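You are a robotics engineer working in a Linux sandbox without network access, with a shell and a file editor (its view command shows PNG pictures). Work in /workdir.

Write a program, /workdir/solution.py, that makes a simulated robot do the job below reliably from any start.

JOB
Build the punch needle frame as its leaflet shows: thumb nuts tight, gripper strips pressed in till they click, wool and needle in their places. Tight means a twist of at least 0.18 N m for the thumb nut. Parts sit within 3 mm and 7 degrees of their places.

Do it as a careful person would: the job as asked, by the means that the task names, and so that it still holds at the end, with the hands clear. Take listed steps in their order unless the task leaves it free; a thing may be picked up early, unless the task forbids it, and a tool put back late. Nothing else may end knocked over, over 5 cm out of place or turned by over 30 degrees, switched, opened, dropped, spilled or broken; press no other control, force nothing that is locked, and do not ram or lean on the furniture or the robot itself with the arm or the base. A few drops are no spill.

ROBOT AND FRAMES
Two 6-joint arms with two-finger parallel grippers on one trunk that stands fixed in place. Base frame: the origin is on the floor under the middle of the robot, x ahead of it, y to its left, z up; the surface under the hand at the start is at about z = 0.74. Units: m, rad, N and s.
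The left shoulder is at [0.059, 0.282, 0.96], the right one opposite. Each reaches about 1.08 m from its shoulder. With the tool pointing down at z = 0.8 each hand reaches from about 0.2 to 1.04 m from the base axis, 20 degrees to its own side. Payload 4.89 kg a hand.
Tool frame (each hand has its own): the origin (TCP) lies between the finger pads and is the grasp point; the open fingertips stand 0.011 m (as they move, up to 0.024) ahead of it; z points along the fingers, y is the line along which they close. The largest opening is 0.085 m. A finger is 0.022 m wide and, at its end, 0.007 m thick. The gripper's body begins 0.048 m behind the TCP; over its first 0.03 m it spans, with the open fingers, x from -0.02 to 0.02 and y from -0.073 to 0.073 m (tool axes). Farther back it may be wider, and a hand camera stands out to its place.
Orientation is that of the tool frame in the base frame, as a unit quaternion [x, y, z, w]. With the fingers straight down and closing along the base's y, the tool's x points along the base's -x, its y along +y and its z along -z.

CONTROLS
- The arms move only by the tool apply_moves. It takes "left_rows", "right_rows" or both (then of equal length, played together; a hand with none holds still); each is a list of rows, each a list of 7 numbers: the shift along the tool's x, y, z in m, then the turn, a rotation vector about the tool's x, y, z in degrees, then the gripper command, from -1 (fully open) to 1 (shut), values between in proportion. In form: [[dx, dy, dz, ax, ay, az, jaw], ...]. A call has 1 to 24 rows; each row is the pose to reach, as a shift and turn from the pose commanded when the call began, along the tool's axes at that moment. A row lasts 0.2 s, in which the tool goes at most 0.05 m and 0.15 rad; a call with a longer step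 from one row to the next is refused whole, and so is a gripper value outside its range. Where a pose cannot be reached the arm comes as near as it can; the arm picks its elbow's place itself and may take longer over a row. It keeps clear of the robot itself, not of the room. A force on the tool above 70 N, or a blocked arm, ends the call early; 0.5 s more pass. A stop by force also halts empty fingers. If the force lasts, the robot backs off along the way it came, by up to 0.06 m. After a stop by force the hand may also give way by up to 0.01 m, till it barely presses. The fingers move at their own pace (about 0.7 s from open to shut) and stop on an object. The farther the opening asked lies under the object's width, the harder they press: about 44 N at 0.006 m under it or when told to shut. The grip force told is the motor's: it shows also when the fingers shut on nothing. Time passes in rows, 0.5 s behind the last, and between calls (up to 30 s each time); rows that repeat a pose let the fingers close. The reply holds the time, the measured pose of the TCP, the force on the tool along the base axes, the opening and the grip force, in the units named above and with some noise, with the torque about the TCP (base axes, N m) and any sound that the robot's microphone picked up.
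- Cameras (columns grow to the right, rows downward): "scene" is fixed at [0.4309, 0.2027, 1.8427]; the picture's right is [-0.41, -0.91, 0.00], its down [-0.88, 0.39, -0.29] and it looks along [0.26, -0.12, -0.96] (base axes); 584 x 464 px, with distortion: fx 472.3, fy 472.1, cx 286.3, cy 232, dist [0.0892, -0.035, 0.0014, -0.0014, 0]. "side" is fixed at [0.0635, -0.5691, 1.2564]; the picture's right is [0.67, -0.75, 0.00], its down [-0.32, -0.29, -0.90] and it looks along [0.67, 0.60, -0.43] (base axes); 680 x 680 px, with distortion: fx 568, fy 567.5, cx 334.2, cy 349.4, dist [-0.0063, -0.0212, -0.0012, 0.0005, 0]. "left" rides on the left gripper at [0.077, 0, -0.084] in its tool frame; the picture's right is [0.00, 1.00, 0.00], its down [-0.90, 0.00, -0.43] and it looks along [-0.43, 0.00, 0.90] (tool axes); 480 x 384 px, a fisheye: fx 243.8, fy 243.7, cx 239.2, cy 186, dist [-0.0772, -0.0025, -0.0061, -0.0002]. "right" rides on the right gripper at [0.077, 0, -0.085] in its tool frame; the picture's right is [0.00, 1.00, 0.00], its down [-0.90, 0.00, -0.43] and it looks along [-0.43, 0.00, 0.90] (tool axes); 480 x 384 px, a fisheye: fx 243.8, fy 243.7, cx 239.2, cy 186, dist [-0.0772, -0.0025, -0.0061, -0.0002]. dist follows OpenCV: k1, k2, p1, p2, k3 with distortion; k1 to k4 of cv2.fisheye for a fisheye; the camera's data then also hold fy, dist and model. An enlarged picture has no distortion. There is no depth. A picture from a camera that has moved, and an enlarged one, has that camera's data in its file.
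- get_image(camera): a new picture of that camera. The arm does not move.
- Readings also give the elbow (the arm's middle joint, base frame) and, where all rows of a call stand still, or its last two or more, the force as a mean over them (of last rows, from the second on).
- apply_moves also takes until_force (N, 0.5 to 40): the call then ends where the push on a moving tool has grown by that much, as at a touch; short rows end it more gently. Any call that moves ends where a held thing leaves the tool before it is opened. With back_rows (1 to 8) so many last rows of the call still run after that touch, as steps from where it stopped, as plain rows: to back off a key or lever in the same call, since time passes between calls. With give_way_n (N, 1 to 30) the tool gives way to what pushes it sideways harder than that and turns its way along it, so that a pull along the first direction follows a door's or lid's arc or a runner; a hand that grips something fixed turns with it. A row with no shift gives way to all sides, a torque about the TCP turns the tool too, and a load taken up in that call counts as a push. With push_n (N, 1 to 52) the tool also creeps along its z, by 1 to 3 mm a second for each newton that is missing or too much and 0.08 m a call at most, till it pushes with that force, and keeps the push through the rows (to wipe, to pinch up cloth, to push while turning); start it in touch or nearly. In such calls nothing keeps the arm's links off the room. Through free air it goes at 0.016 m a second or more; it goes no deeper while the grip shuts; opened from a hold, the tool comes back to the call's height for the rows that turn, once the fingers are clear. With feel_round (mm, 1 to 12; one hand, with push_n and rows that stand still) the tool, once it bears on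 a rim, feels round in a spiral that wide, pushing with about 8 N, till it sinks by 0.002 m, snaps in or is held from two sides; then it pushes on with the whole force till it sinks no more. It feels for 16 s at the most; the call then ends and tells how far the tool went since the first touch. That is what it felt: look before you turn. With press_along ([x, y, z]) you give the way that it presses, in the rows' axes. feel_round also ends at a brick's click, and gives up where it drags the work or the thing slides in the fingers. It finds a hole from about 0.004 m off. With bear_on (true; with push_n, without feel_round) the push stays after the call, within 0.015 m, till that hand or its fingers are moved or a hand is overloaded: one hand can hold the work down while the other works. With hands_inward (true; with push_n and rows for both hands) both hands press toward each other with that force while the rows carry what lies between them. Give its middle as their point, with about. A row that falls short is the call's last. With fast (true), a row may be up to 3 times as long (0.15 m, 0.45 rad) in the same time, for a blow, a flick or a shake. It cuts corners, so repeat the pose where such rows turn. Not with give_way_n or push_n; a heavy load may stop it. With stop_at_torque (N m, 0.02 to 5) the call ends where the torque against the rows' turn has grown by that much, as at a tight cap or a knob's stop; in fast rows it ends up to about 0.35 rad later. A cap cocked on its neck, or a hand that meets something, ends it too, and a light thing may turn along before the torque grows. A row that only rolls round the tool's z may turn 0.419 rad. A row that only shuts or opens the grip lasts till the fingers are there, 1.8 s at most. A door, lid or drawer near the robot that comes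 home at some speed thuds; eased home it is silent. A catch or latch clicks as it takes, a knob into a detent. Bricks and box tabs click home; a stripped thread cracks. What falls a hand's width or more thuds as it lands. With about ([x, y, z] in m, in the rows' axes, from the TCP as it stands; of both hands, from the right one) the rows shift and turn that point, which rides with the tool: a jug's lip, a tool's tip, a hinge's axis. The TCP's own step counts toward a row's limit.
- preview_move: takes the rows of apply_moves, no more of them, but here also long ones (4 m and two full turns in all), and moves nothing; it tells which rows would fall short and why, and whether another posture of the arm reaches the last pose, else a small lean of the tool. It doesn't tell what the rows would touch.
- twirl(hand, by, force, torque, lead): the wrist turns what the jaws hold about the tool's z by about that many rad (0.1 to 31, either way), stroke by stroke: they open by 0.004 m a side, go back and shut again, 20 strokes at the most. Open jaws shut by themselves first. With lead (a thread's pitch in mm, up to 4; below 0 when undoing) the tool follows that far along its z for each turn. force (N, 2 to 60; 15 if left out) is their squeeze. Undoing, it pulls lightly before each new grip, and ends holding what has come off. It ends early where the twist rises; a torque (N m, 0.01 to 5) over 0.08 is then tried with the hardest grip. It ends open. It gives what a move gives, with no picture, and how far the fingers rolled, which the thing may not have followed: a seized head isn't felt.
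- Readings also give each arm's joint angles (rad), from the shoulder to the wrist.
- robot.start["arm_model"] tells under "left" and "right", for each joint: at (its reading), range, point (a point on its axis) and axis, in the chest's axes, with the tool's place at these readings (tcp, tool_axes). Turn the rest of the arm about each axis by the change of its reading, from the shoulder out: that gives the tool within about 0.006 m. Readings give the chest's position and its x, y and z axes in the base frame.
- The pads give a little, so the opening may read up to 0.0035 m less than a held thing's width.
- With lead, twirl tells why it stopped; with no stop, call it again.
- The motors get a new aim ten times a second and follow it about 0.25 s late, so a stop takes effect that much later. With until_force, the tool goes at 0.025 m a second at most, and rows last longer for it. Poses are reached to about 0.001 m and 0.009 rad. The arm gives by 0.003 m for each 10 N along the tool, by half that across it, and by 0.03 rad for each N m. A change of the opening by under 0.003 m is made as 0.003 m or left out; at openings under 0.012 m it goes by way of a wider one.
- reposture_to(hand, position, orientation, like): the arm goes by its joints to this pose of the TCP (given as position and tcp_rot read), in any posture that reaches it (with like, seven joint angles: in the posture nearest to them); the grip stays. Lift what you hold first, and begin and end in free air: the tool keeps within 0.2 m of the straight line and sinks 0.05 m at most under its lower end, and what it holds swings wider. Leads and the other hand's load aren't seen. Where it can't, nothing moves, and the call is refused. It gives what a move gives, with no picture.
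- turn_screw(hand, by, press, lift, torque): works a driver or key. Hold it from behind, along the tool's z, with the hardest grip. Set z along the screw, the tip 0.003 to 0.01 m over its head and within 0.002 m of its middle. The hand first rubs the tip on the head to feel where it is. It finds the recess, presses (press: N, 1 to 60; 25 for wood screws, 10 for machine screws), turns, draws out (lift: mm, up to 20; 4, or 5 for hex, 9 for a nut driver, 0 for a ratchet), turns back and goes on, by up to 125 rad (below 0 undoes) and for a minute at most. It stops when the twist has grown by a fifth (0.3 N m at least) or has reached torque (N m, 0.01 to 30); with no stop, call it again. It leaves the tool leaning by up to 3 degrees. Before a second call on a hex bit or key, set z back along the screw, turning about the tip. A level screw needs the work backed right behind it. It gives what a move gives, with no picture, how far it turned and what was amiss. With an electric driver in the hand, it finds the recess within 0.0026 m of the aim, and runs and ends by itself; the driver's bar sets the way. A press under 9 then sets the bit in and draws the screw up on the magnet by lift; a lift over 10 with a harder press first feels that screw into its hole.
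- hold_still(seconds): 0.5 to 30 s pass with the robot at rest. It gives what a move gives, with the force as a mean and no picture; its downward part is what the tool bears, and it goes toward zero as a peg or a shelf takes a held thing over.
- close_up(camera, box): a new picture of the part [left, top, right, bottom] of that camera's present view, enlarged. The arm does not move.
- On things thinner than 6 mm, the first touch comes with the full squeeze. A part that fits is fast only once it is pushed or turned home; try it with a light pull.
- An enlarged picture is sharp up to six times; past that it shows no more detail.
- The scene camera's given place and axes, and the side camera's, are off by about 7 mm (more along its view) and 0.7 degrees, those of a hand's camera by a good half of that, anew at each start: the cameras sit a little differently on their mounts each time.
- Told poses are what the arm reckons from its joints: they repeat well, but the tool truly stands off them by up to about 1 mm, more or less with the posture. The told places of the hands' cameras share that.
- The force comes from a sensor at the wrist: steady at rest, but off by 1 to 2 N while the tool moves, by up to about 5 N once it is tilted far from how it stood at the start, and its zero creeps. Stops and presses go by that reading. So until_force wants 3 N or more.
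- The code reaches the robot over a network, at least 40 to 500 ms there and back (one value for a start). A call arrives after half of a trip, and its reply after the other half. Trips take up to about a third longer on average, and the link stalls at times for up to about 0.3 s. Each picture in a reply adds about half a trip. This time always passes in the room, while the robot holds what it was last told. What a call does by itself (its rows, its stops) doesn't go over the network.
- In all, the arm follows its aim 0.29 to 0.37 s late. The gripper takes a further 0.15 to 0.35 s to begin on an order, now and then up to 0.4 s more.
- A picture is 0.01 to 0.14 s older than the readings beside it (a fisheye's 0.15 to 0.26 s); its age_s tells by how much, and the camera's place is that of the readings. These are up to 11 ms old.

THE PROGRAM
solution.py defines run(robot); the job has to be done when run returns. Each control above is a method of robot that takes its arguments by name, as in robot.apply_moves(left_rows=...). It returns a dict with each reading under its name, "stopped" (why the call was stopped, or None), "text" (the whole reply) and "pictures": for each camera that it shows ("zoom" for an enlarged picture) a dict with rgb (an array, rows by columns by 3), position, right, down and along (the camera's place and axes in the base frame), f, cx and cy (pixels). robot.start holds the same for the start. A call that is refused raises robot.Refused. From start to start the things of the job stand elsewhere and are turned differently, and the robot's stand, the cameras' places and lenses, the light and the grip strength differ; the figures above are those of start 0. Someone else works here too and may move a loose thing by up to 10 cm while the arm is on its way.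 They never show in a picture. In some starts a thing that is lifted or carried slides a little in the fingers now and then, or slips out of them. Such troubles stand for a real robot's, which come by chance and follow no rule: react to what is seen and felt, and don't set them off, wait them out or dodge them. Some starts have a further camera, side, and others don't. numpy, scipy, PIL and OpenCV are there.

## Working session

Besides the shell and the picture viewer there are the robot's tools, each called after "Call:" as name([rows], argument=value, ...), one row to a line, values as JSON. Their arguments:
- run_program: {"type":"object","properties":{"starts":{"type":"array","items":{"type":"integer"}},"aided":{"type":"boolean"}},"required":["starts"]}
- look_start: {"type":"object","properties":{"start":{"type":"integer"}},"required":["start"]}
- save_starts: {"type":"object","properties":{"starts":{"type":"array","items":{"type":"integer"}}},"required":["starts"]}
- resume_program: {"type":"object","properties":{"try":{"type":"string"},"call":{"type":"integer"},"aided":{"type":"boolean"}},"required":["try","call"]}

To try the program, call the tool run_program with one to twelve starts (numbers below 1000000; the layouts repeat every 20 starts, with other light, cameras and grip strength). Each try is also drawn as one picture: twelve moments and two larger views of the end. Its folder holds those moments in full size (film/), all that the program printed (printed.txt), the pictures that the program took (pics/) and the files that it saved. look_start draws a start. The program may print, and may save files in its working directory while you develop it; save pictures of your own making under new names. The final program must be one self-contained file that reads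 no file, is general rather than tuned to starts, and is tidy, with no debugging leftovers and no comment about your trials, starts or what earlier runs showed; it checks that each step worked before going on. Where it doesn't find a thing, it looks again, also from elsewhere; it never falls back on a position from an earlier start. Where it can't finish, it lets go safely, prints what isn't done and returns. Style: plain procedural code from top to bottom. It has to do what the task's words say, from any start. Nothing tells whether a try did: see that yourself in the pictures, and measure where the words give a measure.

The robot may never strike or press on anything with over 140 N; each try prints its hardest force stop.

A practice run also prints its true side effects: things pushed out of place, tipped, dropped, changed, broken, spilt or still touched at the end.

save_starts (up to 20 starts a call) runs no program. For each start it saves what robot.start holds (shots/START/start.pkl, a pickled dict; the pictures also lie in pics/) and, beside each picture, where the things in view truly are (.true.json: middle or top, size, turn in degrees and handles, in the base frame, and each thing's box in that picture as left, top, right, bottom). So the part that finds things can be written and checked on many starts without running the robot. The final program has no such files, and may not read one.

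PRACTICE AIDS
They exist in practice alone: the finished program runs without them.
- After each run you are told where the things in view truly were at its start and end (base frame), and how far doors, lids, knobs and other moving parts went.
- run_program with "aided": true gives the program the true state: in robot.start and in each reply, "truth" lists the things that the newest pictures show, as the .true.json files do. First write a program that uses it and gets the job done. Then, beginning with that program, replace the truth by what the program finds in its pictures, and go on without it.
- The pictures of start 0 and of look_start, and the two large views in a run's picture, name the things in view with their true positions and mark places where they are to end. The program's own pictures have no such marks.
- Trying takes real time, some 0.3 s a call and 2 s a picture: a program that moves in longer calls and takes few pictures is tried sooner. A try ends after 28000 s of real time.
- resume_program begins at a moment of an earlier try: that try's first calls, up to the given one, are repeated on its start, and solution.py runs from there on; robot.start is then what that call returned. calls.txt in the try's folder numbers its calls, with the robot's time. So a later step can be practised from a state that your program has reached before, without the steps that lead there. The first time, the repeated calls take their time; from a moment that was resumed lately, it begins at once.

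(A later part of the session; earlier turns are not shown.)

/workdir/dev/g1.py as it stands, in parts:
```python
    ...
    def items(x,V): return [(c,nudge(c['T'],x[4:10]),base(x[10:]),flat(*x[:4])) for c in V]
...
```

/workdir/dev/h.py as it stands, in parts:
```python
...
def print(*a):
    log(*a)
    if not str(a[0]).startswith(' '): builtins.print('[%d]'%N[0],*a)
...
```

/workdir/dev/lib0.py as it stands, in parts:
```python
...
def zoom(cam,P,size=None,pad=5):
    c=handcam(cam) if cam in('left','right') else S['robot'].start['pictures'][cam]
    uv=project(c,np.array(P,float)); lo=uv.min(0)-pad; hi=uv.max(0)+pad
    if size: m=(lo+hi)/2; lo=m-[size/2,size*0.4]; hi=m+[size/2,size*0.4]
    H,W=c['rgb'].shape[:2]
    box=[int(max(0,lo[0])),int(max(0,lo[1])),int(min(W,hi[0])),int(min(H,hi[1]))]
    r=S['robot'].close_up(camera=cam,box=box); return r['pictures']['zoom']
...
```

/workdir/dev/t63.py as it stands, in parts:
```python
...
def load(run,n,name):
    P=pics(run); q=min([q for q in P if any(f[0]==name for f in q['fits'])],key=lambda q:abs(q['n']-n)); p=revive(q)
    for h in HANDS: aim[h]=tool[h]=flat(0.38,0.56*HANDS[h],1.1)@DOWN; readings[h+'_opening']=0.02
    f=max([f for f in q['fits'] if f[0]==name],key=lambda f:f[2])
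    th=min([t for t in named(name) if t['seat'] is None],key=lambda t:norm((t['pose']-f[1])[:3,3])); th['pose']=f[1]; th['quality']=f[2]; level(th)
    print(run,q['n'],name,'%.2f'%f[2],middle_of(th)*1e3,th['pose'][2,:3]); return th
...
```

Call:
run_program(starts=[145,146,147,148,149,150,151,152,153,155,156,157], aided=false)

```text
start 145: the program ran to its end; ended at 2007 s after 915 calls; force stops 0; side effects: none; picture: runs/036_start145/film.png
truly, at the start (base frame, m): frame base middle [0.631, 0.108, 0.763], turned -90.0 degrees; frame leg middle [0.47, -0.325, 0.813], turned -83.0 degrees; frame leg middle [0.541, -0.316, 0.813], turned -83.0 degrees; frame leg middle [0.613, -0.307, 0.813], turned -83.0 degrees; frame leg middle [0.684, -0.299, 0.813], turned -83.0 degrees; long rail middle [0.572, 0.541, 0.756], turned 7.0 degrees; long rail middle [0.579, 0.483, 0.756], turned 7.0 degrees; short rail middle [0.585, 0.426, 0.756], turned 7.0 degrees; short rail middle [0.592, 0.368, 0.756], turned 7.0 degrees; wool spindle middle [0.664, -0.2, 0.791], turned -83.0 degrees; rug wool cake middle [0.46, -0.01, 0.767], turned -90.0 degrees; rug needle middle [0.669, -0.245, 0.809], turned -83.0 degrees; thumb nut middle [0.46, 0.245, 0.754], turned -90.0 degrees; thumb nut middle [0.476, 0.119, 0.754], turned -135.0 degrees; thumb nut middle [0.402, 0.06, 0.748], turned -170.0 degrees; thumb nut middle [0.466, 0.182, 0.754], turned -162.0 degrees
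truly, at the end (base frame, m): frame base middle [0.629, 0.108, 0.763], turned -91.0 degrees; frame leg middle [0.543, 0.026, 0.809], turned -92.0 degrees; frame leg middle [0.545, 0.256, 0.809], turned -3.0 degrees; frame leg middle [0.713, 0.024, 0.809], turned -92.0 degrees; frame leg middle [0.715, 0.254, 0.809], turned -2.0 degrees; long rail middle [0.544, 0.141, 0.849], turned -91.0 degrees; long rail middle [0.715, 0.14, 0.849], turned -90.0 degrees; short rail middle [0.63, 0.256, 0.849], turned -1.0 degrees; short rail middle [0.628, 0.025, 0.849], turned 0.0 degrees; wool spindle middle [0.688, -0.027, 0.787], turned -61.0 degrees; rug wool cake middle [0.688, -0.027, 0.785], turned -151.0 degrees; rug needle middle [0.568, -0.026, 0.809], turned -120.0 degrees; thumb nut middle [0.715, 0.254, 0.867], turned -108.0 degrees; thumb nut middle [0.713, 0.024, 0.867], turned 179.0 degrees; thumb nut middle [0.543, 0.026, 0.867], turned 143.0 degrees; thumb nut middle [0.545, 0.256, 0.867], turned 177.0 degrees
The frame is built.

start 146: the program ran to its end; ended at 2276 s after 961 calls; force stops 0; side effects: none; picture: runs/036_start146/film.png
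truly, at the start (base frame, m): frame base middle [0.769, 0.161, 0.763], turned -89.0 degrees; frame leg middle [0.559, -0.255, 0.813], turned -86.0 degrees; frame leg middle [0.631, -0.25, 0.813], turned -86.0 degrees; frame leg middle [0.703, -0.246, 0.813], turned -86.0 degrees; frame leg middle [0.775, -0.241, 0.813], turned -86.0 degrees; long rail middle [0.66, 0.607, 0.756], turned 5.0 degrees; long rail middle [0.664, 0.549, 0.756], turned 5.0 degrees; short rail middle [0.669, 0.492, 0.756], turned 5.0 degrees; short rail middle [0.674, 0.434, 0.756], turned 5.0 degrees; wool spindle middle [0.761, -0.142, 0.791], turned -86.0 degrees; rug wool cake middle [0.577, 0.047, 0.767], turned -82.0 degrees; rug needle middle [0.763, -0.187, 0.809], turned -86.0 degrees; thumb nut middle [0.564, 0.289, 0.754], turned 91.0 degrees; thumb nut middle [0.551, 0.243, 0.754], turned -82.0 degrees; thumb nut middle [0.578, 0.2, 0.754], turned 47.0 degrees; thumb nut middle [0.549, 0.107, 0.754], turned 33.0 degrees
truly, at the end (base frame, m): frame base middle [0.766, 0.161, 0.763], turned -89.0 degrees; frame leg middle [0.683, 0.076, 0.809], turned -91.0 degrees; frame leg middle [0.679, 0.306, 0.809], turned -91.0 degrees; frame leg middle [0.853, 0.079, 0.809], turned -91.0 degrees; frame leg middle [0.848, 0.309, 0.809], turned -1.0 degrees; long rail middle [0.68, 0.191, 0.849], turned -89.0 degrees; long rail middle [0.851, 0.195, 0.849], turned -89.0 degrees; short rail middle [0.764, 0.309, 0.849], turned 1.0 degrees; short rail middle [0.767, 0.078, 0.849], turned 2.0 degrees; wool spindle middle [0.829, 0.027, 0.787], turned -59.0 degrees; rug wool cake middle [0.829, 0.028, 0.785], turned -142.0 degrees; rug needle middle [0.709, 0.025, 0.809], turned -119.0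 degrees; thumb nut middle [0.848, 0.309, 0.867], turned 75.0 degrees; thumb nut middle [0.679, 0.306, 0.867], turned -100.0 degrees; thumb nut middle [0.853, 0.079, 0.867], turned -1.0 degrees; thumb nut middle [0.683, 0.076, 0.867], turned -10.0 degrees
Setback: the long strip does not click in.
Setback: the fingers missed the short strip.
The frame is built.

start 147: the program ran to its end; ended at 2170 s after 900 calls; force stops 0; side effects: none; picture: runs/036_start147/film.png
truly, at the start (base frame, m): frame base middle [0.629, 0.114, 0.763], turned -91.0 degrees; frame leg middle [0.501, -0.291, 0.813], turned -91.0 degrees; frame leg middle [0.573, -0.292, 0.813], turned -91.0 degrees; frame leg middle [0.645, -0.293, 0.813], turned -91.0 degrees; frame leg middle [0.717, -0.294, 0.813], turned -91.0 degrees; long rail middle [0.592, 0.565, 0.756], turned 5.0 degrees; long rail middle [0.597, 0.507, 0.756], turned 5.0 degrees; short rail middle [0.602, 0.449, 0.756], turned 5.0 degrees; short rail middle [0.608, 0.392, 0.756], turned 5.0 degrees; wool spindle middle [0.71, -0.193, 0.791], turned -91.0 degrees; rug wool cake middle [0.46, -0.01, 0.767], turned -90.0 degrees; rug needle middle [0.71, -0.238, 0.809], turned -91.0 degrees; thumb nut middle [0.473, 0.235, 0.754], turned 166.0 degrees; thumb nut middle [0.47, 0.179, 0.754], turned 17.0 degrees; thumb nut middle [0.46, 0.129, 0.754], turned -90.0 degrees; thumb nut middle [0.461, 0.054, 0.754], turned -145.0 degrees
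truly, at the end (base frame, m): frame base middle [0.628, 0.113, 0.763], turned -90.0 degrees; frame leg middle [0.543, 0.031, 0.809], turned -92.0 degrees; frame leg middle [0.545, 0.261, 0.809], turned -3.0 degrees; frame leg middle [0.713, 0.03, 0.809], turned -92.0 degrees; frame leg middle [0.715, 0.26, 0.809], turned -2.0 degrees; long rail middle [0.543, 0.146, 0.849], turned -91.0 degrees; long rail middle [0.714, 0.145, 0.849], turned -90.0 degrees; short rail middle [0.63, 0.26, 0.849], turned 0.0 degrees; short rail middle [0.628, 0.03, 0.849], turned 0.0 degrees; wool spindle middle [0.687, -0.022, 0.787], turned -60.0 degrees; rug wool cake middle [0.687, -0.022, 0.785], turned -151.0 degrees; rug needle middle [0.568, -0.021, 0.809], turned -120.0 degrees; thumb nut middle [0.715, 0.26, 0.867], turned 149.0 degrees; thumb nut middle [0.545, 0.261, 0.867], turned 29.0 degrees; thumb nut middle [0.543, 0.031, 0.867], turned -103.0 degrees; thumb nut middle [0.713, 0.03, 0.867], turned -166.0 degrees
Setback: the long rail has slipped out.
Setback: the long rail has slipped out.
The frame is built.

start 148: the program ran to its end; ended at 1904 s after 862 calls; force stops 0; side effects: none; picture: runs/036_start148/film.png
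truly, at the start (base frame, m): frame base middle [0.79, 0.011, 0.763], turned -87.0 degrees; frame leg middle [0.661, -0.412, 0.813], turned -87.0 degrees; frame leg middle [0.733, -0.408, 0.813], turned -87.0 degrees; frame leg middle [0.805, -0.405, 0.813], turned -87.0 degrees; frame leg middle [0.876, -0.402, 0.813], turned -87.0 degrees; long rail middle [0.711, 0.461, 0.756], turned 23.0 degrees; long rail middle [0.734, 0.408, 0.756], turned 23.0 degrees; short rail middle [0.756, 0.354, 0.756], turned 23.0 degrees; short rail middle [0.779, 0.301, 0.756], turned 23.0 degrees; wool spindle middle [0.864, -0.302, 0.791], turned -87.0 degrees; rug wool cake middle [0.602, -0.127, 0.767], turned -175.0 degrees; rug needle middle [0.866, -0.347, 0.809], turned -87.0 degrees; thumb nut middle [0.593, 0.04, 0.754], turned 75.0 degrees; thumb nut middle [0.61, 0.087, 0.754], turned -90.0 degrees; thumb nut middle [0.554, 0.106, 0.748], turned -20.0 degrees; thumb nut middle [0.61, -0.029, 0.754], turned -90.0 degrees
truly, at the end (base frame, m): frame base middle [0.787, 0.011, 0.763], turned -88.0 degrees; frame leg middle [0.706, -0.076, 0.809], turned -90.0 degrees; frame leg middle [0.696, 0.154, 0.809], turned -90.0 degrees; frame leg middle [0.875, -0.069, 0.809], turned -89.0 degrees; frame leg middle [0.865, 0.161, 0.809], turned 0.0 degrees; long rail middle [0.7, 0.039, 0.849], turned -88.0 degrees; long rail middle [0.871, 0.047, 0.849], turned -87.0 degrees; short rail middle [0.78, 0.158, 0.849], turned 2.0 degrees; short rail middle [0.79, -0.073, 0.849], turned 3.0 degrees; wool spindle middle [0.853, -0.121, 0.787], turned -30.0 degrees; rug wool cake middle [0.853, -0.122, 0.785], turned 74.0 degrees; rug needle middle [0.733, -0.127, 0.809],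 turned -118.0 degrees; thumb nut middle [0.706, -0.076, 0.867], turned 25.0 degrees; thumb nut middle [0.865, 0.161, 0.867], turned -77.0 degrees; thumb nut middle [0.696, 0.154, 0.867], turned -32.0 degrees; thumb nut middle [0.875, -0.069, 0.867], turned -138.0 degrees
Setback: the short rail has slipped out.
The frame is built.

start 149: the program ran to its end; ended at 2147 s after 929 calls; force stops 0; side effects: none; picture: runs/036_start149/film.png
truly, at the start (base frame, m): frame base middle [0.782, 0.21, 0.763], turned -90.0 degrees; frame leg middle [0.651, -0.223, 0.813], turned -82.0 degrees; frame leg middle [0.722, -0.213, 0.813], turned -82.0 degrees; frame leg middle [0.793, -0.203, 0.813], turned -82.0 degrees; frame leg middle [0.865, -0.193, 0.813], turned -82.0 degrees; long rail middle [0.743, 0.62, 0.756], turned -4.0 degrees; long rail middle [0.74, 0.562, 0.756], turned -4.0 degrees; short rail middle [0.736, 0.504, 0.756], turned -4.0 degrees; short rail middle [0.732, 0.447, 0.756], turned -4.0 degrees; wool spindle middle [0.843, -0.095, 0.791], turned -82.0 degrees; rug wool cake middle [0.616, 0.079, 0.767], turned -36.0 degrees; rug needle middle [0.849, -0.14, 0.809], turned -82.0 degrees; thumb nut middle [0.611, 0.334, 0.754], turned -3.0 degrees; thumb nut middle [0.6, 0.244, 0.754], turned -149.0 degrees; thumb nut middle [0.553, 0.312, 0.748], turned 71.0 degrees; thumb nut middle [0.615, 0.154, 0.754], turned 24.0 degrees
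truly, at the end (base frame, m): frame base middle [0.782, 0.21, 0.763], turned -90.0 degrees; frame leg middle [0.697, 0.127, 0.809], turned -92.0 degrees; frame leg middle [0.697, 0.357, 0.809], turned -92.0 degrees; frame leg middle [0.867, 0.127, 0.809], turned -2.0 degrees; frame leg middle [0.867, 0.357, 0.809], turned -2.0 degrees; long rail middle [0.697, 0.242, 0.849], turned -90.0 degrees; long rail middle [0.868, 0.243, 0.849], turned -90.0 degrees; short rail middle [0.782, 0.358, 0.849], turned 0.0 degrees; short rail middle [0.782, 0.127, 0.849], turned 0.0 degrees; wool spindle middle [0.842, 0.075, 0.787], turned -58.0 degrees; rug wool cake middle [0.842, 0.077, 0.785], turned -96.0 degrees; rug needle middle [0.723, 0.075, 0.809], turned -30.0 degrees; thumb nut middle [0.867, 0.357, 0.867], turned -25.0 degrees; thumb nut middle [0.697, 0.357, 0.867], turned -165.0 degrees; thumb nut middle [0.697, 0.127, 0.867], turned 50.0 degrees; thumb nut middle [0.867, 0.127, 0.867], turned 5.0 degrees
Setback: the long strip has slipped out.
The frame is built.

start 150: the program ran to its end; ended at 2248 s after 946 calls; force stops 0; side effects: none; picture: runs/036_start150/film.png
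truly, at the start (base frame, m): frame base middle [0.795, 0.103, 0.763], turned -89.0 degrees; frame leg middle [0.624, -0.295, 0.813], turned -90.0 degrees; frame leg middle [0.696, -0.295, 0.813], turned -90.0 degrees; frame leg middle [0.768, -0.295, 0.813], turned -90.0 degrees; frame leg middle [0.84, -0.295, 0.813], turned -90.0 degrees; long rail middle [0.76, 0.522, 0.756], turned 1.0 degrees; long rail middle [0.761, 0.464, 0.756], turned 1.0 degrees; short rail middle [0.761, 0.406, 0.756], turned 1.0 degrees; short rail middle [0.762, 0.348, 0.756], turned 1.0 degrees; wool spindle middle [0.832, -0.195, 0.791], turned -90.0 degrees; rug wool cake middle [0.6, 0.002, 0.767], turned -93.0 degrees; rug needle middle [0.832, -0.24, 0.809], turned -90.0 degrees; thumb nut middle [0.612, 0.257, 0.754], turned -93.0 degrees; thumb nut middle [0.609, 0.199, 0.754], turned -93.0 degrees; thumb nut middle [0.606, 0.141, 0.754], turned -93.0 degrees; thumb nut middle [0.603, 0.083, 0.754], turned -93.0 degrees
truly, at the end (base frame, m): frame base middle [0.794, 0.104, 0.763], turned -89.0 degrees; frame leg middle [0.711, 0.019, 0.809], turned -91.0 degrees; frame leg middle [0.706, 0.249, 0.809], turned -90.0 degrees; frame leg middle [0.881, 0.023, 0.809], turned -91.0 degrees; frame leg middle [0.876, 0.253, 0.809], turned -1.0 degrees; long rail middle [0.708, 0.134, 0.849], turned -89.0 degrees; long rail middle [0.879, 0.139, 0.849], turned -89.0 degrees; short rail middle [0.79, 0.252, 0.849], turned 1.0 degrees; short rail middle [0.796, 0.021, 0.849], turned 2.0 degrees; wool spindle middle [0.858, -0.03, 0.787], turned -118.0 degrees; rug wool cake middle [0.857, -0.028, 0.785], turned 149.0 degrees; rug needle middle [0.738, -0.032, 0.809], turned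 -120.0 degrees; thumb nut middle [0.876, 0.253, 0.867], turned -109.0 degrees; thumb nut middle [0.706, 0.249, 0.867], turned -110.0 degrees; thumb nut middle [0.711, 0.019, 0.867], turned -112.0 degrees; thumb nut middle [0.881, 0.023, 0.867], turned -77.0 degrees
Setback: the fingers met something on their way to the nut.
The frame is built.

start 151: the program ran to its end; ended at 1963 s after 915 calls; force stops 0; side effects: none; picture: runs/036_start151/film.png
truly, at the start (base frame, m): frame base middle [0.689, 0.204, 0.763], turned -89.0 degrees; frame leg middle [0.512, -0.218, 0.813], turned -86.0 degrees; frame leg middle [0.584, -0.213, 0.813], turned -86.0 degrees; frame leg middle [0.656, -0.208, 0.813], turned -86.0 degrees; frame leg middle [0.728, -0.203, 0.813], turned -86.0 degrees; long rail middle [0.631, 0.665, 0.756], turned 14.0 degrees; long rail middle [0.645, 0.609, 0.756], turned 14.0 degrees; short rail middle [0.66, 0.553, 0.756], turned 14.0 degrees; short rail middle [0.674, 0.497, 0.756], turned 14.0 degrees; wool spindle middle [0.713, -0.104, 0.791], turned -86.0 degrees; rug wool cake middle [0.51, 0.09, 0.767], turned -90.0 degrees; rug needle middle [0.716, -0.149, 0.809], turned -86.0 degrees; thumb nut middle [0.51, 0.345, 0.754], turned -90.0 degrees; thumb nut middle [0.453, 0.321, 0.748], turned -106.0 degrees; thumb nut middle [0.51, 0.229, 0.754], turned -90.0 degrees; thumb nut middle [0.51, 0.171, 0.754], turned -90.0 degrees
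truly, at the end (base frame, m): frame base middle [0.69, 0.203, 0.763], turned -89.0 degrees; frame leg middle [0.608, 0.117, 0.809], turned -90.0 degrees; frame leg middle [0.602, 0.348, 0.809], turned 0.0 degrees; frame leg middle [0.777, 0.122, 0.809], turned -91.0 degrees; frame leg middle [0.771, 0.352, 0.809], turned -1.0 degrees; long rail middle [0.604, 0.233, 0.849], turned -89.0 degrees; long rail middle [0.774, 0.238, 0.849], turned -89.0 degrees; short rail middle [0.686, 0.35, 0.849], turned 2.0 degrees; short rail middle [0.692, 0.12, 0.849], turned 2.0 degrees; wool spindle middle [0.754, 0.069, 0.787], turned -59.0 degrees; rug wool cake middle [0.753, 0.071, 0.785], turned -149.0 degrees; rug needle middle [0.634, 0.067, 0.809], turned -92.0 degrees; thumb nut middle [0.771, 0.352, 0.867], turned -107.0 degrees; thumb nut middle [0.602, 0.348, 0.867], turned -132.0 degrees; thumb nut middle [0.608, 0.117, 0.867], turned -139.0 degrees; thumb nut middle [0.777, 0.122, 0.867], turned -106.0 degrees
Setback: the long strip does not click in.
The frame is built.

start 152: the program ran to its end; ended at 1977 s after 901 calls; force stops 0; side effects: none; picture: runs/036_start152/film.png
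truly, at the start (base frame, m): frame base middle [0.801, 0.206, 0.763], turned -88.0 degrees; frame leg middle [0.607, -0.198, 0.813], turned -91.0 degrees; frame leg middle [0.679, -0.199, 0.813], turned -91.0 degrees; frame leg middle [0.751, -0.2, 0.813], turned -91.0 degrees; frame leg middle [0.823, -0.201, 0.813], turned -91.0 degrees; long rail middle [0.725, 0.618, 0.756], turned 2.0 degrees; long rail middle [0.728, 0.56, 0.756], turned 2.0 degrees; short rail middle [0.73, 0.502, 0.756], turned 2.0 degrees; short rail middle [0.733, 0.445, 0.756], turned 2.0 degrees; wool spindle middle [0.817, -0.101, 0.791], turned -91.0 degrees; rug wool cake middle [0.61, 0.09, 0.767], turned -90.0 degrees; rug needle middle [0.816, -0.146, 0.809], turned -91.0 degrees; thumb nut middle [0.61, 0.345, 0.754], turned -90.0 degrees; thumb nut middle [0.624, 0.302, 0.754], turned -8.0 degrees; thumb nut middle [0.593, 0.186, 0.754], turned -156.0 degrees; thumb nut middle [0.553, 0.326, 0.748], turned -129.0 degrees
truly, at the end (base frame, m): frame base middle [0.801, 0.208, 0.763], turned -88.0 degrees; frame leg middle [0.719, 0.121, 0.809], turned -88.0 degrees; frame leg middle [0.711, 0.352, 0.809], turned -90.0 degrees; frame leg middle [0.888, 0.127, 0.809], turned -90.0 degrees; frame leg middle [0.881, 0.357, 0.809], turned 0.0 degrees; long rail middle [0.714, 0.237, 0.849], turned -88.0 degrees; long rail middle [0.885, 0.243, 0.849], turned -88.0 degrees; short rail middle [0.795, 0.355, 0.849], turned 2.0 degrees; short rail middle [0.803, 0.125, 0.849], turned 2.0 degrees; wool spindle middle [0.865, 0.075, 0.787], turned -59.0 degrees; rug wool cake middle [0.864, 0.076, 0.785], turned -148.0 degrees; rug needle middle [0.745, 0.07, 0.809], turned -118.0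 degrees; thumb nut middle [0.711, 0.352, 0.867], turned -164.0 degrees; thumb nut middle [0.881, 0.357, 0.867], turned -27.0 degrees; thumb nut middle [0.888, 0.127, 0.867], turned -171.0 degrees; thumb nut middle [0.719, 0.121, 0.867], turned -169.0 degrees
The frame is built.

start 153: the program ran to its end; ended at 2489 s after 1067 calls; force stops 0; side effects: none; picture: runs/036_start153/film.png
truly, at the start (base frame, m): frame base middle [0.787, 0.218, 0.763], turned -91.0 degrees; frame leg middle [0.657, -0.194, 0.813], turned -91.0 degrees; frame leg middle [0.729, -0.195, 0.813], turned -91.0 degrees; frame leg middle [0.801, -0.195, 0.813], turned -91.0 degrees; frame leg middle [0.873, -0.196, 0.813], turned -91.0 degrees; long rail middle [0.718, 0.645, 0.756], turned -2.0 degrees; long rail middle [0.716, 0.587, 0.756], turned -2.0 degrees; short rail middle [0.713, 0.529, 0.756], turned -2.0 degrees; short rail middle [0.711, 0.471, 0.756], turned -2.0 degrees; wool spindle middle [0.866, -0.096, 0.791], turned -91.0 degrees; rug wool cake middle [0.6, 0.068, 0.767], turned -70.0 degrees; rug needle middle [0.866, -0.141, 0.809], turned -91.0 degrees; thumb nut middle [0.613, 0.349, 0.754], turned 103.0 degrees; thumb nut middle [0.609, 0.28, 0.754], turned -90.0 degrees; thumb nut middle [0.609, 0.222, 0.754], turned -90.0 degrees; thumb nut middle [0.608, 0.164, 0.754], turned -90.0 degrees
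truly, at the end (base frame, m): frame base middle [0.787, 0.217, 0.763], turned -91.0 degrees; frame leg middle [0.701, 0.135, 0.809], turned -93.0 degrees; frame leg middle [0.704, 0.365, 0.809], turned -2.0 degrees; frame leg middle [0.871, 0.133, 0.809], turned -2.0 degrees; frame leg middle [0.874, 0.363, 0.809], turned 177.0 degrees; long rail middle [0.702, 0.249, 0.849], turned -91.0 degrees; long rail middle [0.873, 0.249, 0.849], turned -90.0 degrees; short rail middle [0.789, 0.364, 0.849], turned 0.0 degrees; short rail middle [0.787, 0.134, 0.849], turned 0.0 degrees; wool spindle middle [0.845, 0.081, 0.787], turned -61.0 degrees; rug wool cake middle [0.845, 0.081, 0.785], turned -132.0 degrees; rug needle middle [0.726, 0.083, 0.809], turned -120.0 degrees; thumb nut middle [0.874, 0.363, 0.867], turned -9.0 degrees; thumb nut middle [0.704, 0.365, 0.867], turned -93.0 degrees; thumb nut middle [0.701, 0.135, 0.867], turned -109.0 degrees; thumb nut middle [0.871, 0.133, 0.867], turned -108.0 degrees
Setback: the base did not show where it was.
Setback: the base did not show where it was.
Setback: the leg has slipped out.
Setback: the base did not show where it was.
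Setback: the base did not show where it was.
Setback: the nut has slipped out.
The frame is built.

start 155: the program ran to its end; ended at 2296 s after 913 calls; force stops 0; side effects: none; picture: runs/036_start155/film.png
truly, at the start (base frame, m): frame base middle [0.644, 0.106, 0.763], turned -90.0 degrees; frame leg middle [0.47, -0.303, 0.813], turned -90.0 degrees; frame leg middle [0.542, -0.302, 0.813], turned -90.0 degrees; frame leg middle [0.614, -0.302, 0.813], turned -90.0 degrees; frame leg middle [0.686, -0.302, 0.813], turned -90.0 degrees; long rail middle [0.592, 0.545, 0.756], turned 5.0 degrees; long rail middle [0.597, 0.487, 0.756], turned 5.0 degrees; short rail middle [0.602, 0.429, 0.756], turned 5.0 degrees; short rail middle [0.607, 0.371, 0.756], turned 5.0 degrees; wool spindle middle [0.678, -0.202, 0.791], turned -90.0 degrees; rug wool cake middle [0.433, -0.009, 0.767], turned -92.0 degrees; rug needle middle [0.678, -0.247, 0.809], turned -90.0 degrees; thumb nut middle [0.44, 0.246, 0.754], turned -92.0 degrees; thumb nut middle [0.439, 0.188, 0.754], turned -92.0 degrees; thumb nut middle [0.437, 0.13, 0.754], turned -92.0 degrees; thumb nut middle [0.437, 0.05, 0.754], turned -23.0 degrees
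truly, at the end (base frame, m): frame base middle [0.643, 0.104, 0.763], turned -89.0 degrees; frame leg middle [0.559, 0.02, 0.809], turned -91.0 degrees; frame leg middle [0.556, 0.25, 0.809], turned 0.0 degrees; frame leg middle [0.729, 0.023, 0.809], turned -91.0 degrees; frame leg middle [0.725, 0.253, 0.809], turned -1.0 degrees; long rail middle [0.557, 0.135, 0.849], turned -89.0 degrees; long rail middle [0.727, 0.138, 0.849], turned -89.0 degrees; short rail middle [0.64, 0.252, 0.849], turned 1.0 degrees; short rail middle [0.643, 0.021, 0.849], turned 1.0 degrees; wool spindle middle [0.704, -0.029, 0.787], turned -59.0 degrees; rug wool cake middle [0.704, -0.03, 0.785], turned -155.0 degrees; rug needle middle [0.585, -0.032, 0.809], turned -119.0 degrees; thumb nut middle [0.725, 0.253, 0.867], turned -113.0 degrees; thumb nut middle [0.556, 0.25, 0.867], turned -103.0 degrees; thumb nut middle [0.559, 0.02, 0.867], turned -113.0 degrees; thumb nut middle [0.729, 0.023, 0.867], turned -9.0 degrees
Setback: the fingers met something on their way to the short rail.
Setback: the long strip has slipped out.
The frame is built.

start 156: the program ran to its end; ended at 2241 s after 974 calls; force stops 0; side effects: none; picture: runs/036_start156/film.png
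truly, at the start (base frame, m): frame base middle [0.682, 0.21, 0.763], turned -90.0 degrees; frame leg middle [0.524, -0.195, 0.813], turned -90.0 degrees; frame leg middle [0.596, -0.195, 0.813], turned -90.0 degrees; frame leg middle [0.668, -0.195, 0.813], turned -90.0 degrees; frame leg middle [0.74, -0.195, 0.813], turned -90.0 degrees; long rail middle [0.615, 0.651, 0.756], turned -6.0 degrees; long rail middle [0.61, 0.593, 0.756], turned -6.0 degrees; short rail middle [0.604, 0.535, 0.756], turned -6.0 degrees; short rail middle [0.598, 0.478, 0.756], turned -6.0 degrees; wool spindle middle [0.732, -0.095, 0.791], turned -90.0 degrees; rug wool cake middle [0.487, 0.087, 0.767], turned -91.0 degrees; rug needle middle [0.732, -0.14, 0.809], turned -90.0 degrees; thumb nut middle [0.491, 0.342, 0.754], turned -91.0 degrees; thumb nut middle [0.49, 0.284, 0.754], turned -91.0 degrees; thumb nut middle [0.489, 0.226, 0.754], turned -91.0 degrees; thumb nut middle [0.49, 0.18, 0.754], turned 144.0 degrees
truly, at the end (base frame, m): frame base middle [0.682, 0.21, 0.763], turned -90.0 degrees; frame leg middle [0.596, 0.128, 0.809], turned -93.0 degrees; frame leg middle [0.598, 0.358, 0.809], turned -93.0 degrees; frame leg middle [0.766, 0.127, 0.809], turned -93.0 degrees; frame leg middle [0.768, 0.357, 0.809], turned -2.0 degrees; long rail middle [0.597, 0.244, 0.849], turned -91.0 degrees; long rail middle [0.768, 0.242, 0.849], turned -90.0 degrees; short rail middle [0.683, 0.358, 0.849], turned -1.0 degrees; short rail middle [0.681, 0.127, 0.849], turned 0.0 degrees; wool spindle middle [0.741, 0.075, 0.787], turned -64.0 degrees; rug wool cake middle [0.743, 0.075, 0.785], turned -151.0 degrees; rug needle middle [0.621, 0.076, 0.809], turned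 0.0 degrees; thumb nut middle [0.768, 0.357, 0.867], turned -170.0 degrees; thumb nut middle [0.598, 0.358, 0.867], turned -112.0 degrees; thumb nut middle [0.596, 0.128, 0.867], turned -144.0 degrees; thumb nut middle [0.766, 0.127, 0.867], turned -179.0 degrees
Setback: the hands met too early.
The frame is built.

start 157: the program ran to its end; ended at 2044 s after 875 calls; force stops 0; side effects: none; picture: runs/036_start157/film.png
truly, at the start (base frame, m): frame base middle [0.638, 0.158, 0.763], turned -89.0 degrees; frame leg middle [0.465, -0.249, 0.813], turned -89.0 degrees; frame leg middle [0.537, -0.248, 0.813], turned -89.0 degrees; frame leg middle [0.609, -0.246, 0.813], turned -89.0 degrees; frame leg middle [0.681, -0.245, 0.813], turned -89.0 degrees; long rail middle [0.59, 0.611, 0.756], turned -12.0 degrees; long rail middle [0.578, 0.555, 0.756], turned -12.0 degrees; short rail middle [0.486, 0.507, 0.756], turned 167.0 degrees; short rail middle [0.553, 0.442, 0.756], turned -12.0 degrees; wool spindle middle [0.671, -0.145, 0.791], turned -89.0 degrees; rug wool cake middle [0.455, 0.032, 0.767], turned -88.0 degrees; rug needle middle [0.672, -0.19, 0.809], turned -89.0 degrees; thumb nut middle [0.446, 0.287, 0.754], turned -88.0 degrees; thumb nut middle [0.448, 0.229, 0.754], turned -88.0 degrees; thumb nut middle [0.45, 0.171, 0.754], turned -88.0 degrees; thumb nut middle [0.452, 0.113, 0.754], turned -88.0 degrees
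truly, at the end (base frame, m): frame base middle [0.635, 0.159, 0.763], turned -88.0 degrees; frame leg middle [0.554, 0.073, 0.809], turned -90.0 degrees; frame leg middle [0.545, 0.303, 0.809], turned 0.0 degrees; frame leg middle [0.723, 0.079, 0.809], turned -90.0 degrees; frame leg middle [0.715, 0.309, 0.809], turned 0.0 degrees; long rail middle [0.549, 0.188, 0.849], turned -88.0 degrees; long rail middle [0.719, 0.194, 0.849], turned -88.0 degrees; short rail middle [0.63, 0.306, 0.849], turned -178.0 degrees; short rail middle [0.638, 0.076, 0.849], turned 2.0 degrees; wool spindle middle [0.7, 0.027, 0.787], turned -60.0 degrees; rug wool cake middle [0.7, 0.026, 0.785], turned -145.0 degrees; rug needle middle [0.581, 0.022, 0.809], turned -90.0 degrees; thumb nut middle [0.715, 0.309, 0.867], turned -103.0 degrees; thumb nut middle [0.545, 0.303, 0.867], turned -104.0 degrees; thumb nut middle [0.554, 0.073, 0.867], turned -134.0 degrees; thumb nut middle [0.723, 0.079, 0.867], turned -103.0 degrees
Setback: the leg has slipped out.
The frame is built.
```

```bash
cd /workdir; ls runs/036_start145 runs/036_start145/film; ls runs/036_start145/pics | tail -4; cat > /tmp/chk.py <<'EOF'
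import numpy as np,re
E='''145: base 0.629 0.108 -91|leg .543 .026 -92|leg .545 .256 -3|leg .713 .024 -92|leg .715 .254 -2|L .544 .141 -91|L .715 .14 -90|S .63 .256 -1|S .628 .025 0|sp .688 -.027 0|w .688 -.027 0|n .568 -.026 0
146: base .766 .161 -89|leg .683 .076 -91|leg .679 .306 -91|leg .853 .079 -91|leg .848 .309 -1|L .68 .191 -89|L .851 .195 -89|S .764 .309 1|S .767 .078 2|sp .829 .027 0|w .829 .028 0|n .709 .025 0
147: base .628 .113 -90|leg .543 .031 -92|leg .545 .261 -3|leg .713 .03 -92|leg .715 .26 -2|L .543 .146 -91|L .714 .145 -90|S .63 .26 0|S .628 .03 0|sp .687 -.022 0|w .687 -.022 0|n .568 -.021 0
148: base .787 .011 -88|leg .706 -.076 -90|leg .696 .154 -90|leg .875 -.069 -89|leg .865 .161 0|L .7 .039 -88|L .871 .047 -87|S .78 .158 2|S .79 -.073 3|sp .853 -.121 0|w .853 -.122 0|n .733 -.127 0
149: base .782 .21 -90|leg .697 .127 -92|leg .697 .357 -92|leg .867 .127 -2|leg .867 .357 -2|L .697 .242 -90|L .868 .243 -90|S .782 .358 0|S .782 .127 0|sp .842 .075 0|w .842 .077 0|n .723 .075 0
150: base .794 .104 -89|leg .711 .019 -91|leg .706 .249 -90|leg .881 .023 -91|leg .876 .253 -1|L .708 .134 -89|L .879 .139 -89|S .79 .252 1|S .796 .021 2|sp .858 -.03 0|w .857 -.028 0|n .738 -.032 0
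151: base .69 .203 -89|leg .608 .117 -90|leg .602 .348 0|leg .777 .122 -91|leg .771 .352 -1|L .604 .233 -89|L .774 .238 -89|S .686 .35 2|S .692 .12 2|sp .754 .069 0|w .753 .071 0|n .634 .067 0
152: base .801 .208 -88|leg .719 .121 -88|leg .711 .352 -90|leg .888 .127 -90|leg .881 .357 0|L .714 .237 -88|L .885 .243 -88|S .795 .355 2|S .803 .125 2|sp .865 .075 0|w .864 .076 0|n .745 .07 0
153: base .787 .217 -91|leg .701 .135 -93|leg .704 .365 -2|leg .871 .133 -2|leg .874 .363 177|L .702 .249 -91|L .873 .249 -90|S .789 .364 0|S .787 .134 0|sp .845 .081 0|w .845 .081 0|n .726 .083 0
155: base .643 .104 -89|leg .559 .02 -91|leg .556 .25 0|leg .729 .023 -91|leg .725 .253 -1|L .557 .135 -89|L .727 .138 -89|S .64 .252 1|S .643 .021 1|sp .704 -.029 0|w .704 -.03 0|n .585 -.032 0
156: base .682 .21 -90|leg .596 .128 -93|leg .598 .358 -93|leg .766 .127 -93|leg .768 .357 -2|L .597 .244 -91|L .768 .242 -90|S .683 .358 -1|S .681 .127 0|sp .741 .075 0|w .743 .075 0|n .621 .076 0
157: base .635 .159 -88|leg .554 .073 -90|leg .545 .303 0|leg .723 .079 -90|leg .715 .309 0|L .549 .188 -88|L .719 .194 -88|S .63 .306 -178|S .638 .076 2|sp .7 .027 0|w .7 .026 0|n .581 .022 0'''
P={'leg':[(x,y) for y in(85,-85) for x in(-147,83)],'L':[(-32,85),(-32,-85)],'S':[(83,0),(-147,0)],'sp':[(135,60)],'w':[(135,60)],'n':[(135,-60)]}
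for l in E.split('\n'):
    s,r=l.split(': '); it=[x.split() for x in r.split('|')]; b=np.array(it[0][1:3],float)*1e3; a0=float(it[0][3]); best=None
    for a in np.radians(a0+np.linspace(-.5,.5,11)):
        R=np.array([[np.cos(a),-np.sin(a)],[np.sin(a),np.cos(a)]])
        e=[(min(np.linalg.norm(np.array(i[1:3],float)*1e3-b-R@p) for p in P[i[0]]),i[0]) for i in it[1:]]
        c=sum(x*x for x,n in e if n in('leg','sp','n'))
        if best is None or c<best[0]: best=(c,e)
    ang=max(abs((float(i[3])-a0+45)%90-45) for i in it[1:9])
    print(s,'worst %.1f mm %s'%max(best[1]),'worst turn',ang)
EOF
python3 /tmp/chk.py
```

```text
runs/036_start145:
calls.txt
film
film.png
pics
printed.txt
solution.py

runs/036_start145/film:
00_0s.png
01_44s.png
02_131s.png
03_183s.png
04_322s.png
05_448s.png
06_692s.png
07_956s.png
08_1186s.png
09_1388s.png
10_1716s.png
11_2007s.png
974_zoom.json
974_zoom.png
976_zoom.json
976_zoom.png
145 worst 1.0 mm S worst turn 2.0
146 worst 1.3 mm S worst turn 2.0
147 worst 1.1 mm leg worst turn 3.0
148 worst 1.2 mm S worst turn 2.0
149 worst 1.9 mm w worst turn 2.0
150 worst 1.5 mm w worst turn 2.0
151 worst 1.5 mm w worst turn 2.0
152 worst 1.7 mm w worst turn 2.0
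153 worst 1.2 mm L worst turn 2.0
155 worst 1.5 mm sp worst turn 2.0
156 worst 2.0 mm w worst turn 3.0
157 worst 0.8 mm n worst turn 2.0
```

View /workdir/runs/036_start146/film.png

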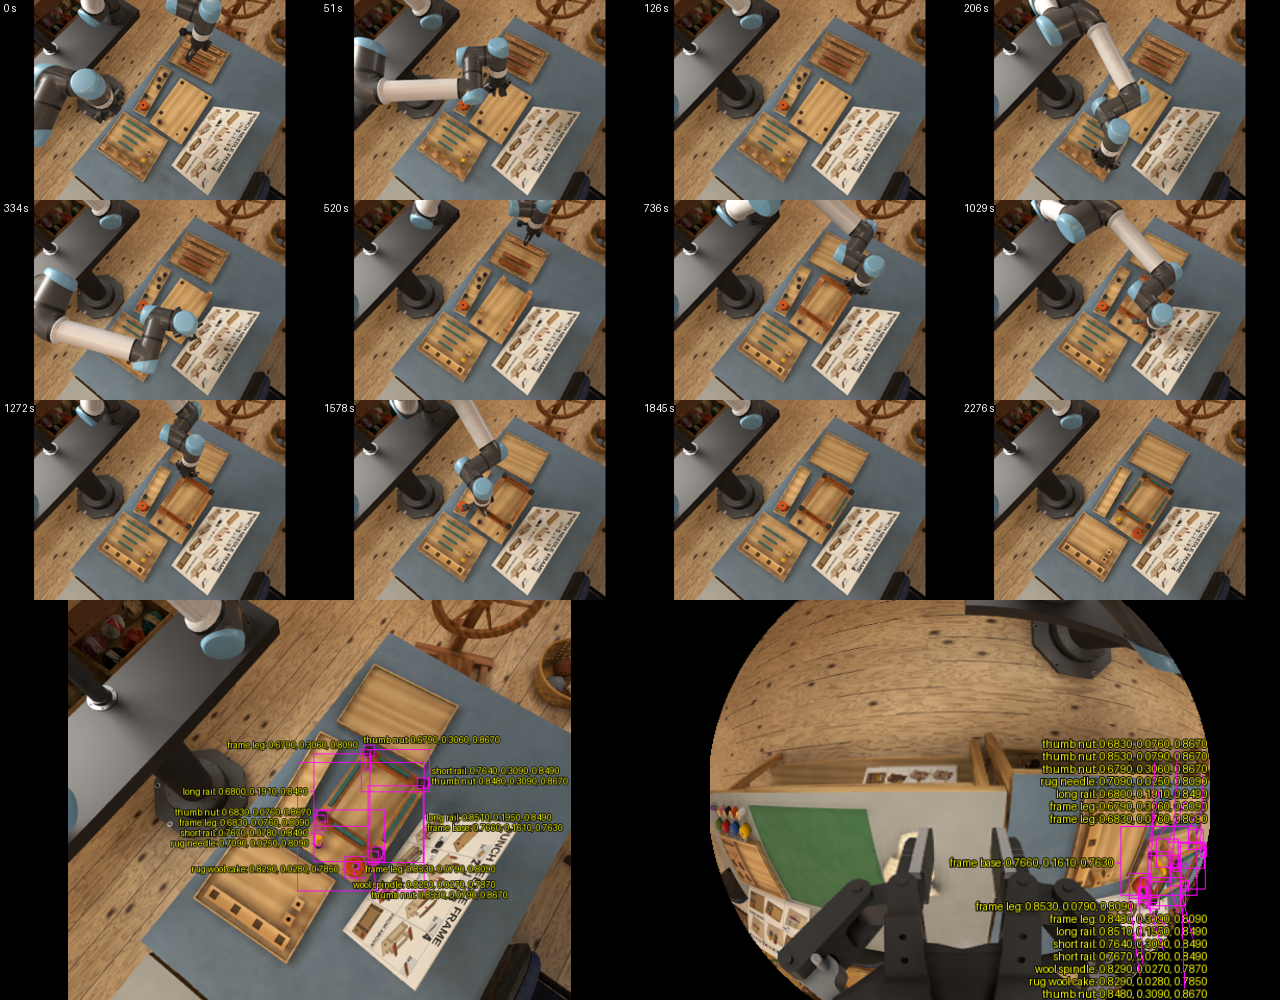

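```bash
cd /workdir; cat runs/036_start145/pics/976_zoom.json; echo; cat > dev/ends.py <<'EOF'
import sys,glob,json,cv2,numpy as np
B={145:(.629,.108),146:(.766,.161),147:(.628,.113),148:(.787,.011),149:(.782,.21),150:(.794,.104),151:(.69,.203),152:(.801,.208),153:(.787,.217),155:(.643,.104),156:(.682,.21),157:(.635,.159)}
ims=[]
for s,(x,y) in B.items():
    f=sorted(glob.glob('/workdir/runs/036_start%d/pics/*zoom.png'%s),key=lambda f:int(f.split('/')[-1].split('_')[0]))[-1]
    c=json.load(open(f[:-3]+'json')); im=cv2.imread(f)
    g=np.stack(np.meshgrid(np.linspace(y+.2,y-.22,420),np.linspace(x+.16,x-.16,320)),-1); P=np.dstack([g[...,1],g[...,0],0*g[...,0]+.855])-c['position']
    z=P@c['along']; u=P@c['right']/z*c['f']+c['cx']; v=P@c['down']/z*c['f']+c['cy']
    o=cv2.remap(im,np.float32(u),np.float32(v),cv2.INTER_CUBIC); cv2.putText(o,str(s),(4,18),0,.6,(0,255,255),2); ims.append(o)
cv2.imwrite('/tmp/s.png',np.vstack([np.hstack(ims[i:i+3]) for i in range(0,12,3)]))
EOF
python3 dev/ends.py; grep -ci "snap\|click" runs/036_start*/calls.txt; head -3 runs/036_start145/calls.txt
```

```text
{"position": [0.126, 0.0646, 1.812], "right": [0.0339, -0.9994, 0.0], "down": [-0.9233, -0.0314, -0.3829], "along": [0.3827, 0.013, -0.9238], "f": 532.8, "cx": 288.2, "cy": 231.3, "age_s": 0.111}
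runs/036_start145/calls.txt:0
runs/036_start146/calls.txt:0
runs/036_start147/calls.txt:0
runs/036_start148/calls.txt:0
runs/036_start149/calls.txt:0
runs/036_start150/calls.txt:0
runs/036_start151/calls.txt:0
runs/036_start152/calls.txt:0
runs/036_start153/calls.txt:0
runs/036_start155/calls.txt:0
runs/036_start156/calls.txt:0
runs/036_start157/calls.txt:0
1 2.3 s apply_moves
2 4.2 s apply_moves
3 7.1 s apply_moves
```

View /tmp/s.png

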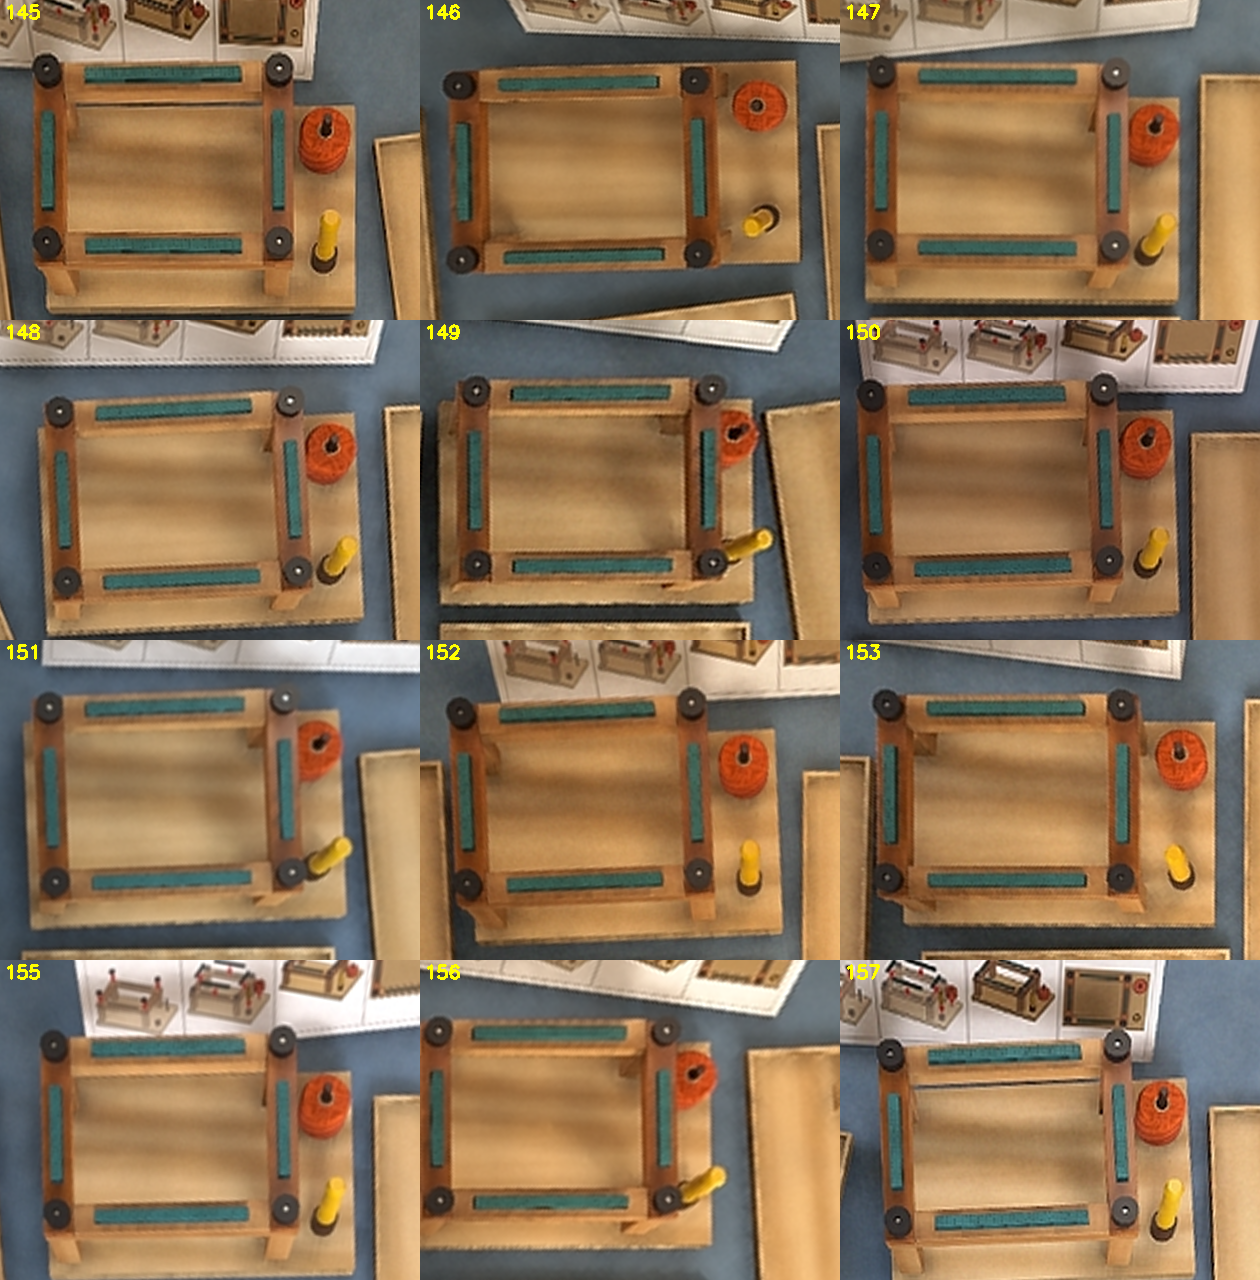

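```bash
cd /workdir; cat runs/036_start153/printed.txt; python3 - <<'EOF'
import glob,cv2,numpy as np
F=sorted(glob.glob('/workdir/runs/036_start153/pics/*zoom.png'),key=lambda f:int(f.split('/')[-1].split('_')[0])); print(len(F))
ims=[]
for f in F[12:112]:
    im=cv2.resize(cv2.imread(f),(140,140),interpolation=cv2.INTER_AREA); cv2.putText(im,f.split('/')[-1].split('_')[0],(2,14),0,.5,(0,255,255),1); ims.append(im)
cv2.imwrite('/tmp/s.png',np.vstack([np.hstack(ims[i:i+10]) for i in range(0,100,10)]))
EOF
```

```text
Setback: the base did not show where it was.
Setback: the base did not show where it was.
Setback: the leg has slipped out.
Setback: the base did not show where it was.
Setback: the base did not show where it was.
Setback: the nut has slipped out.
The frame is built.
287
```

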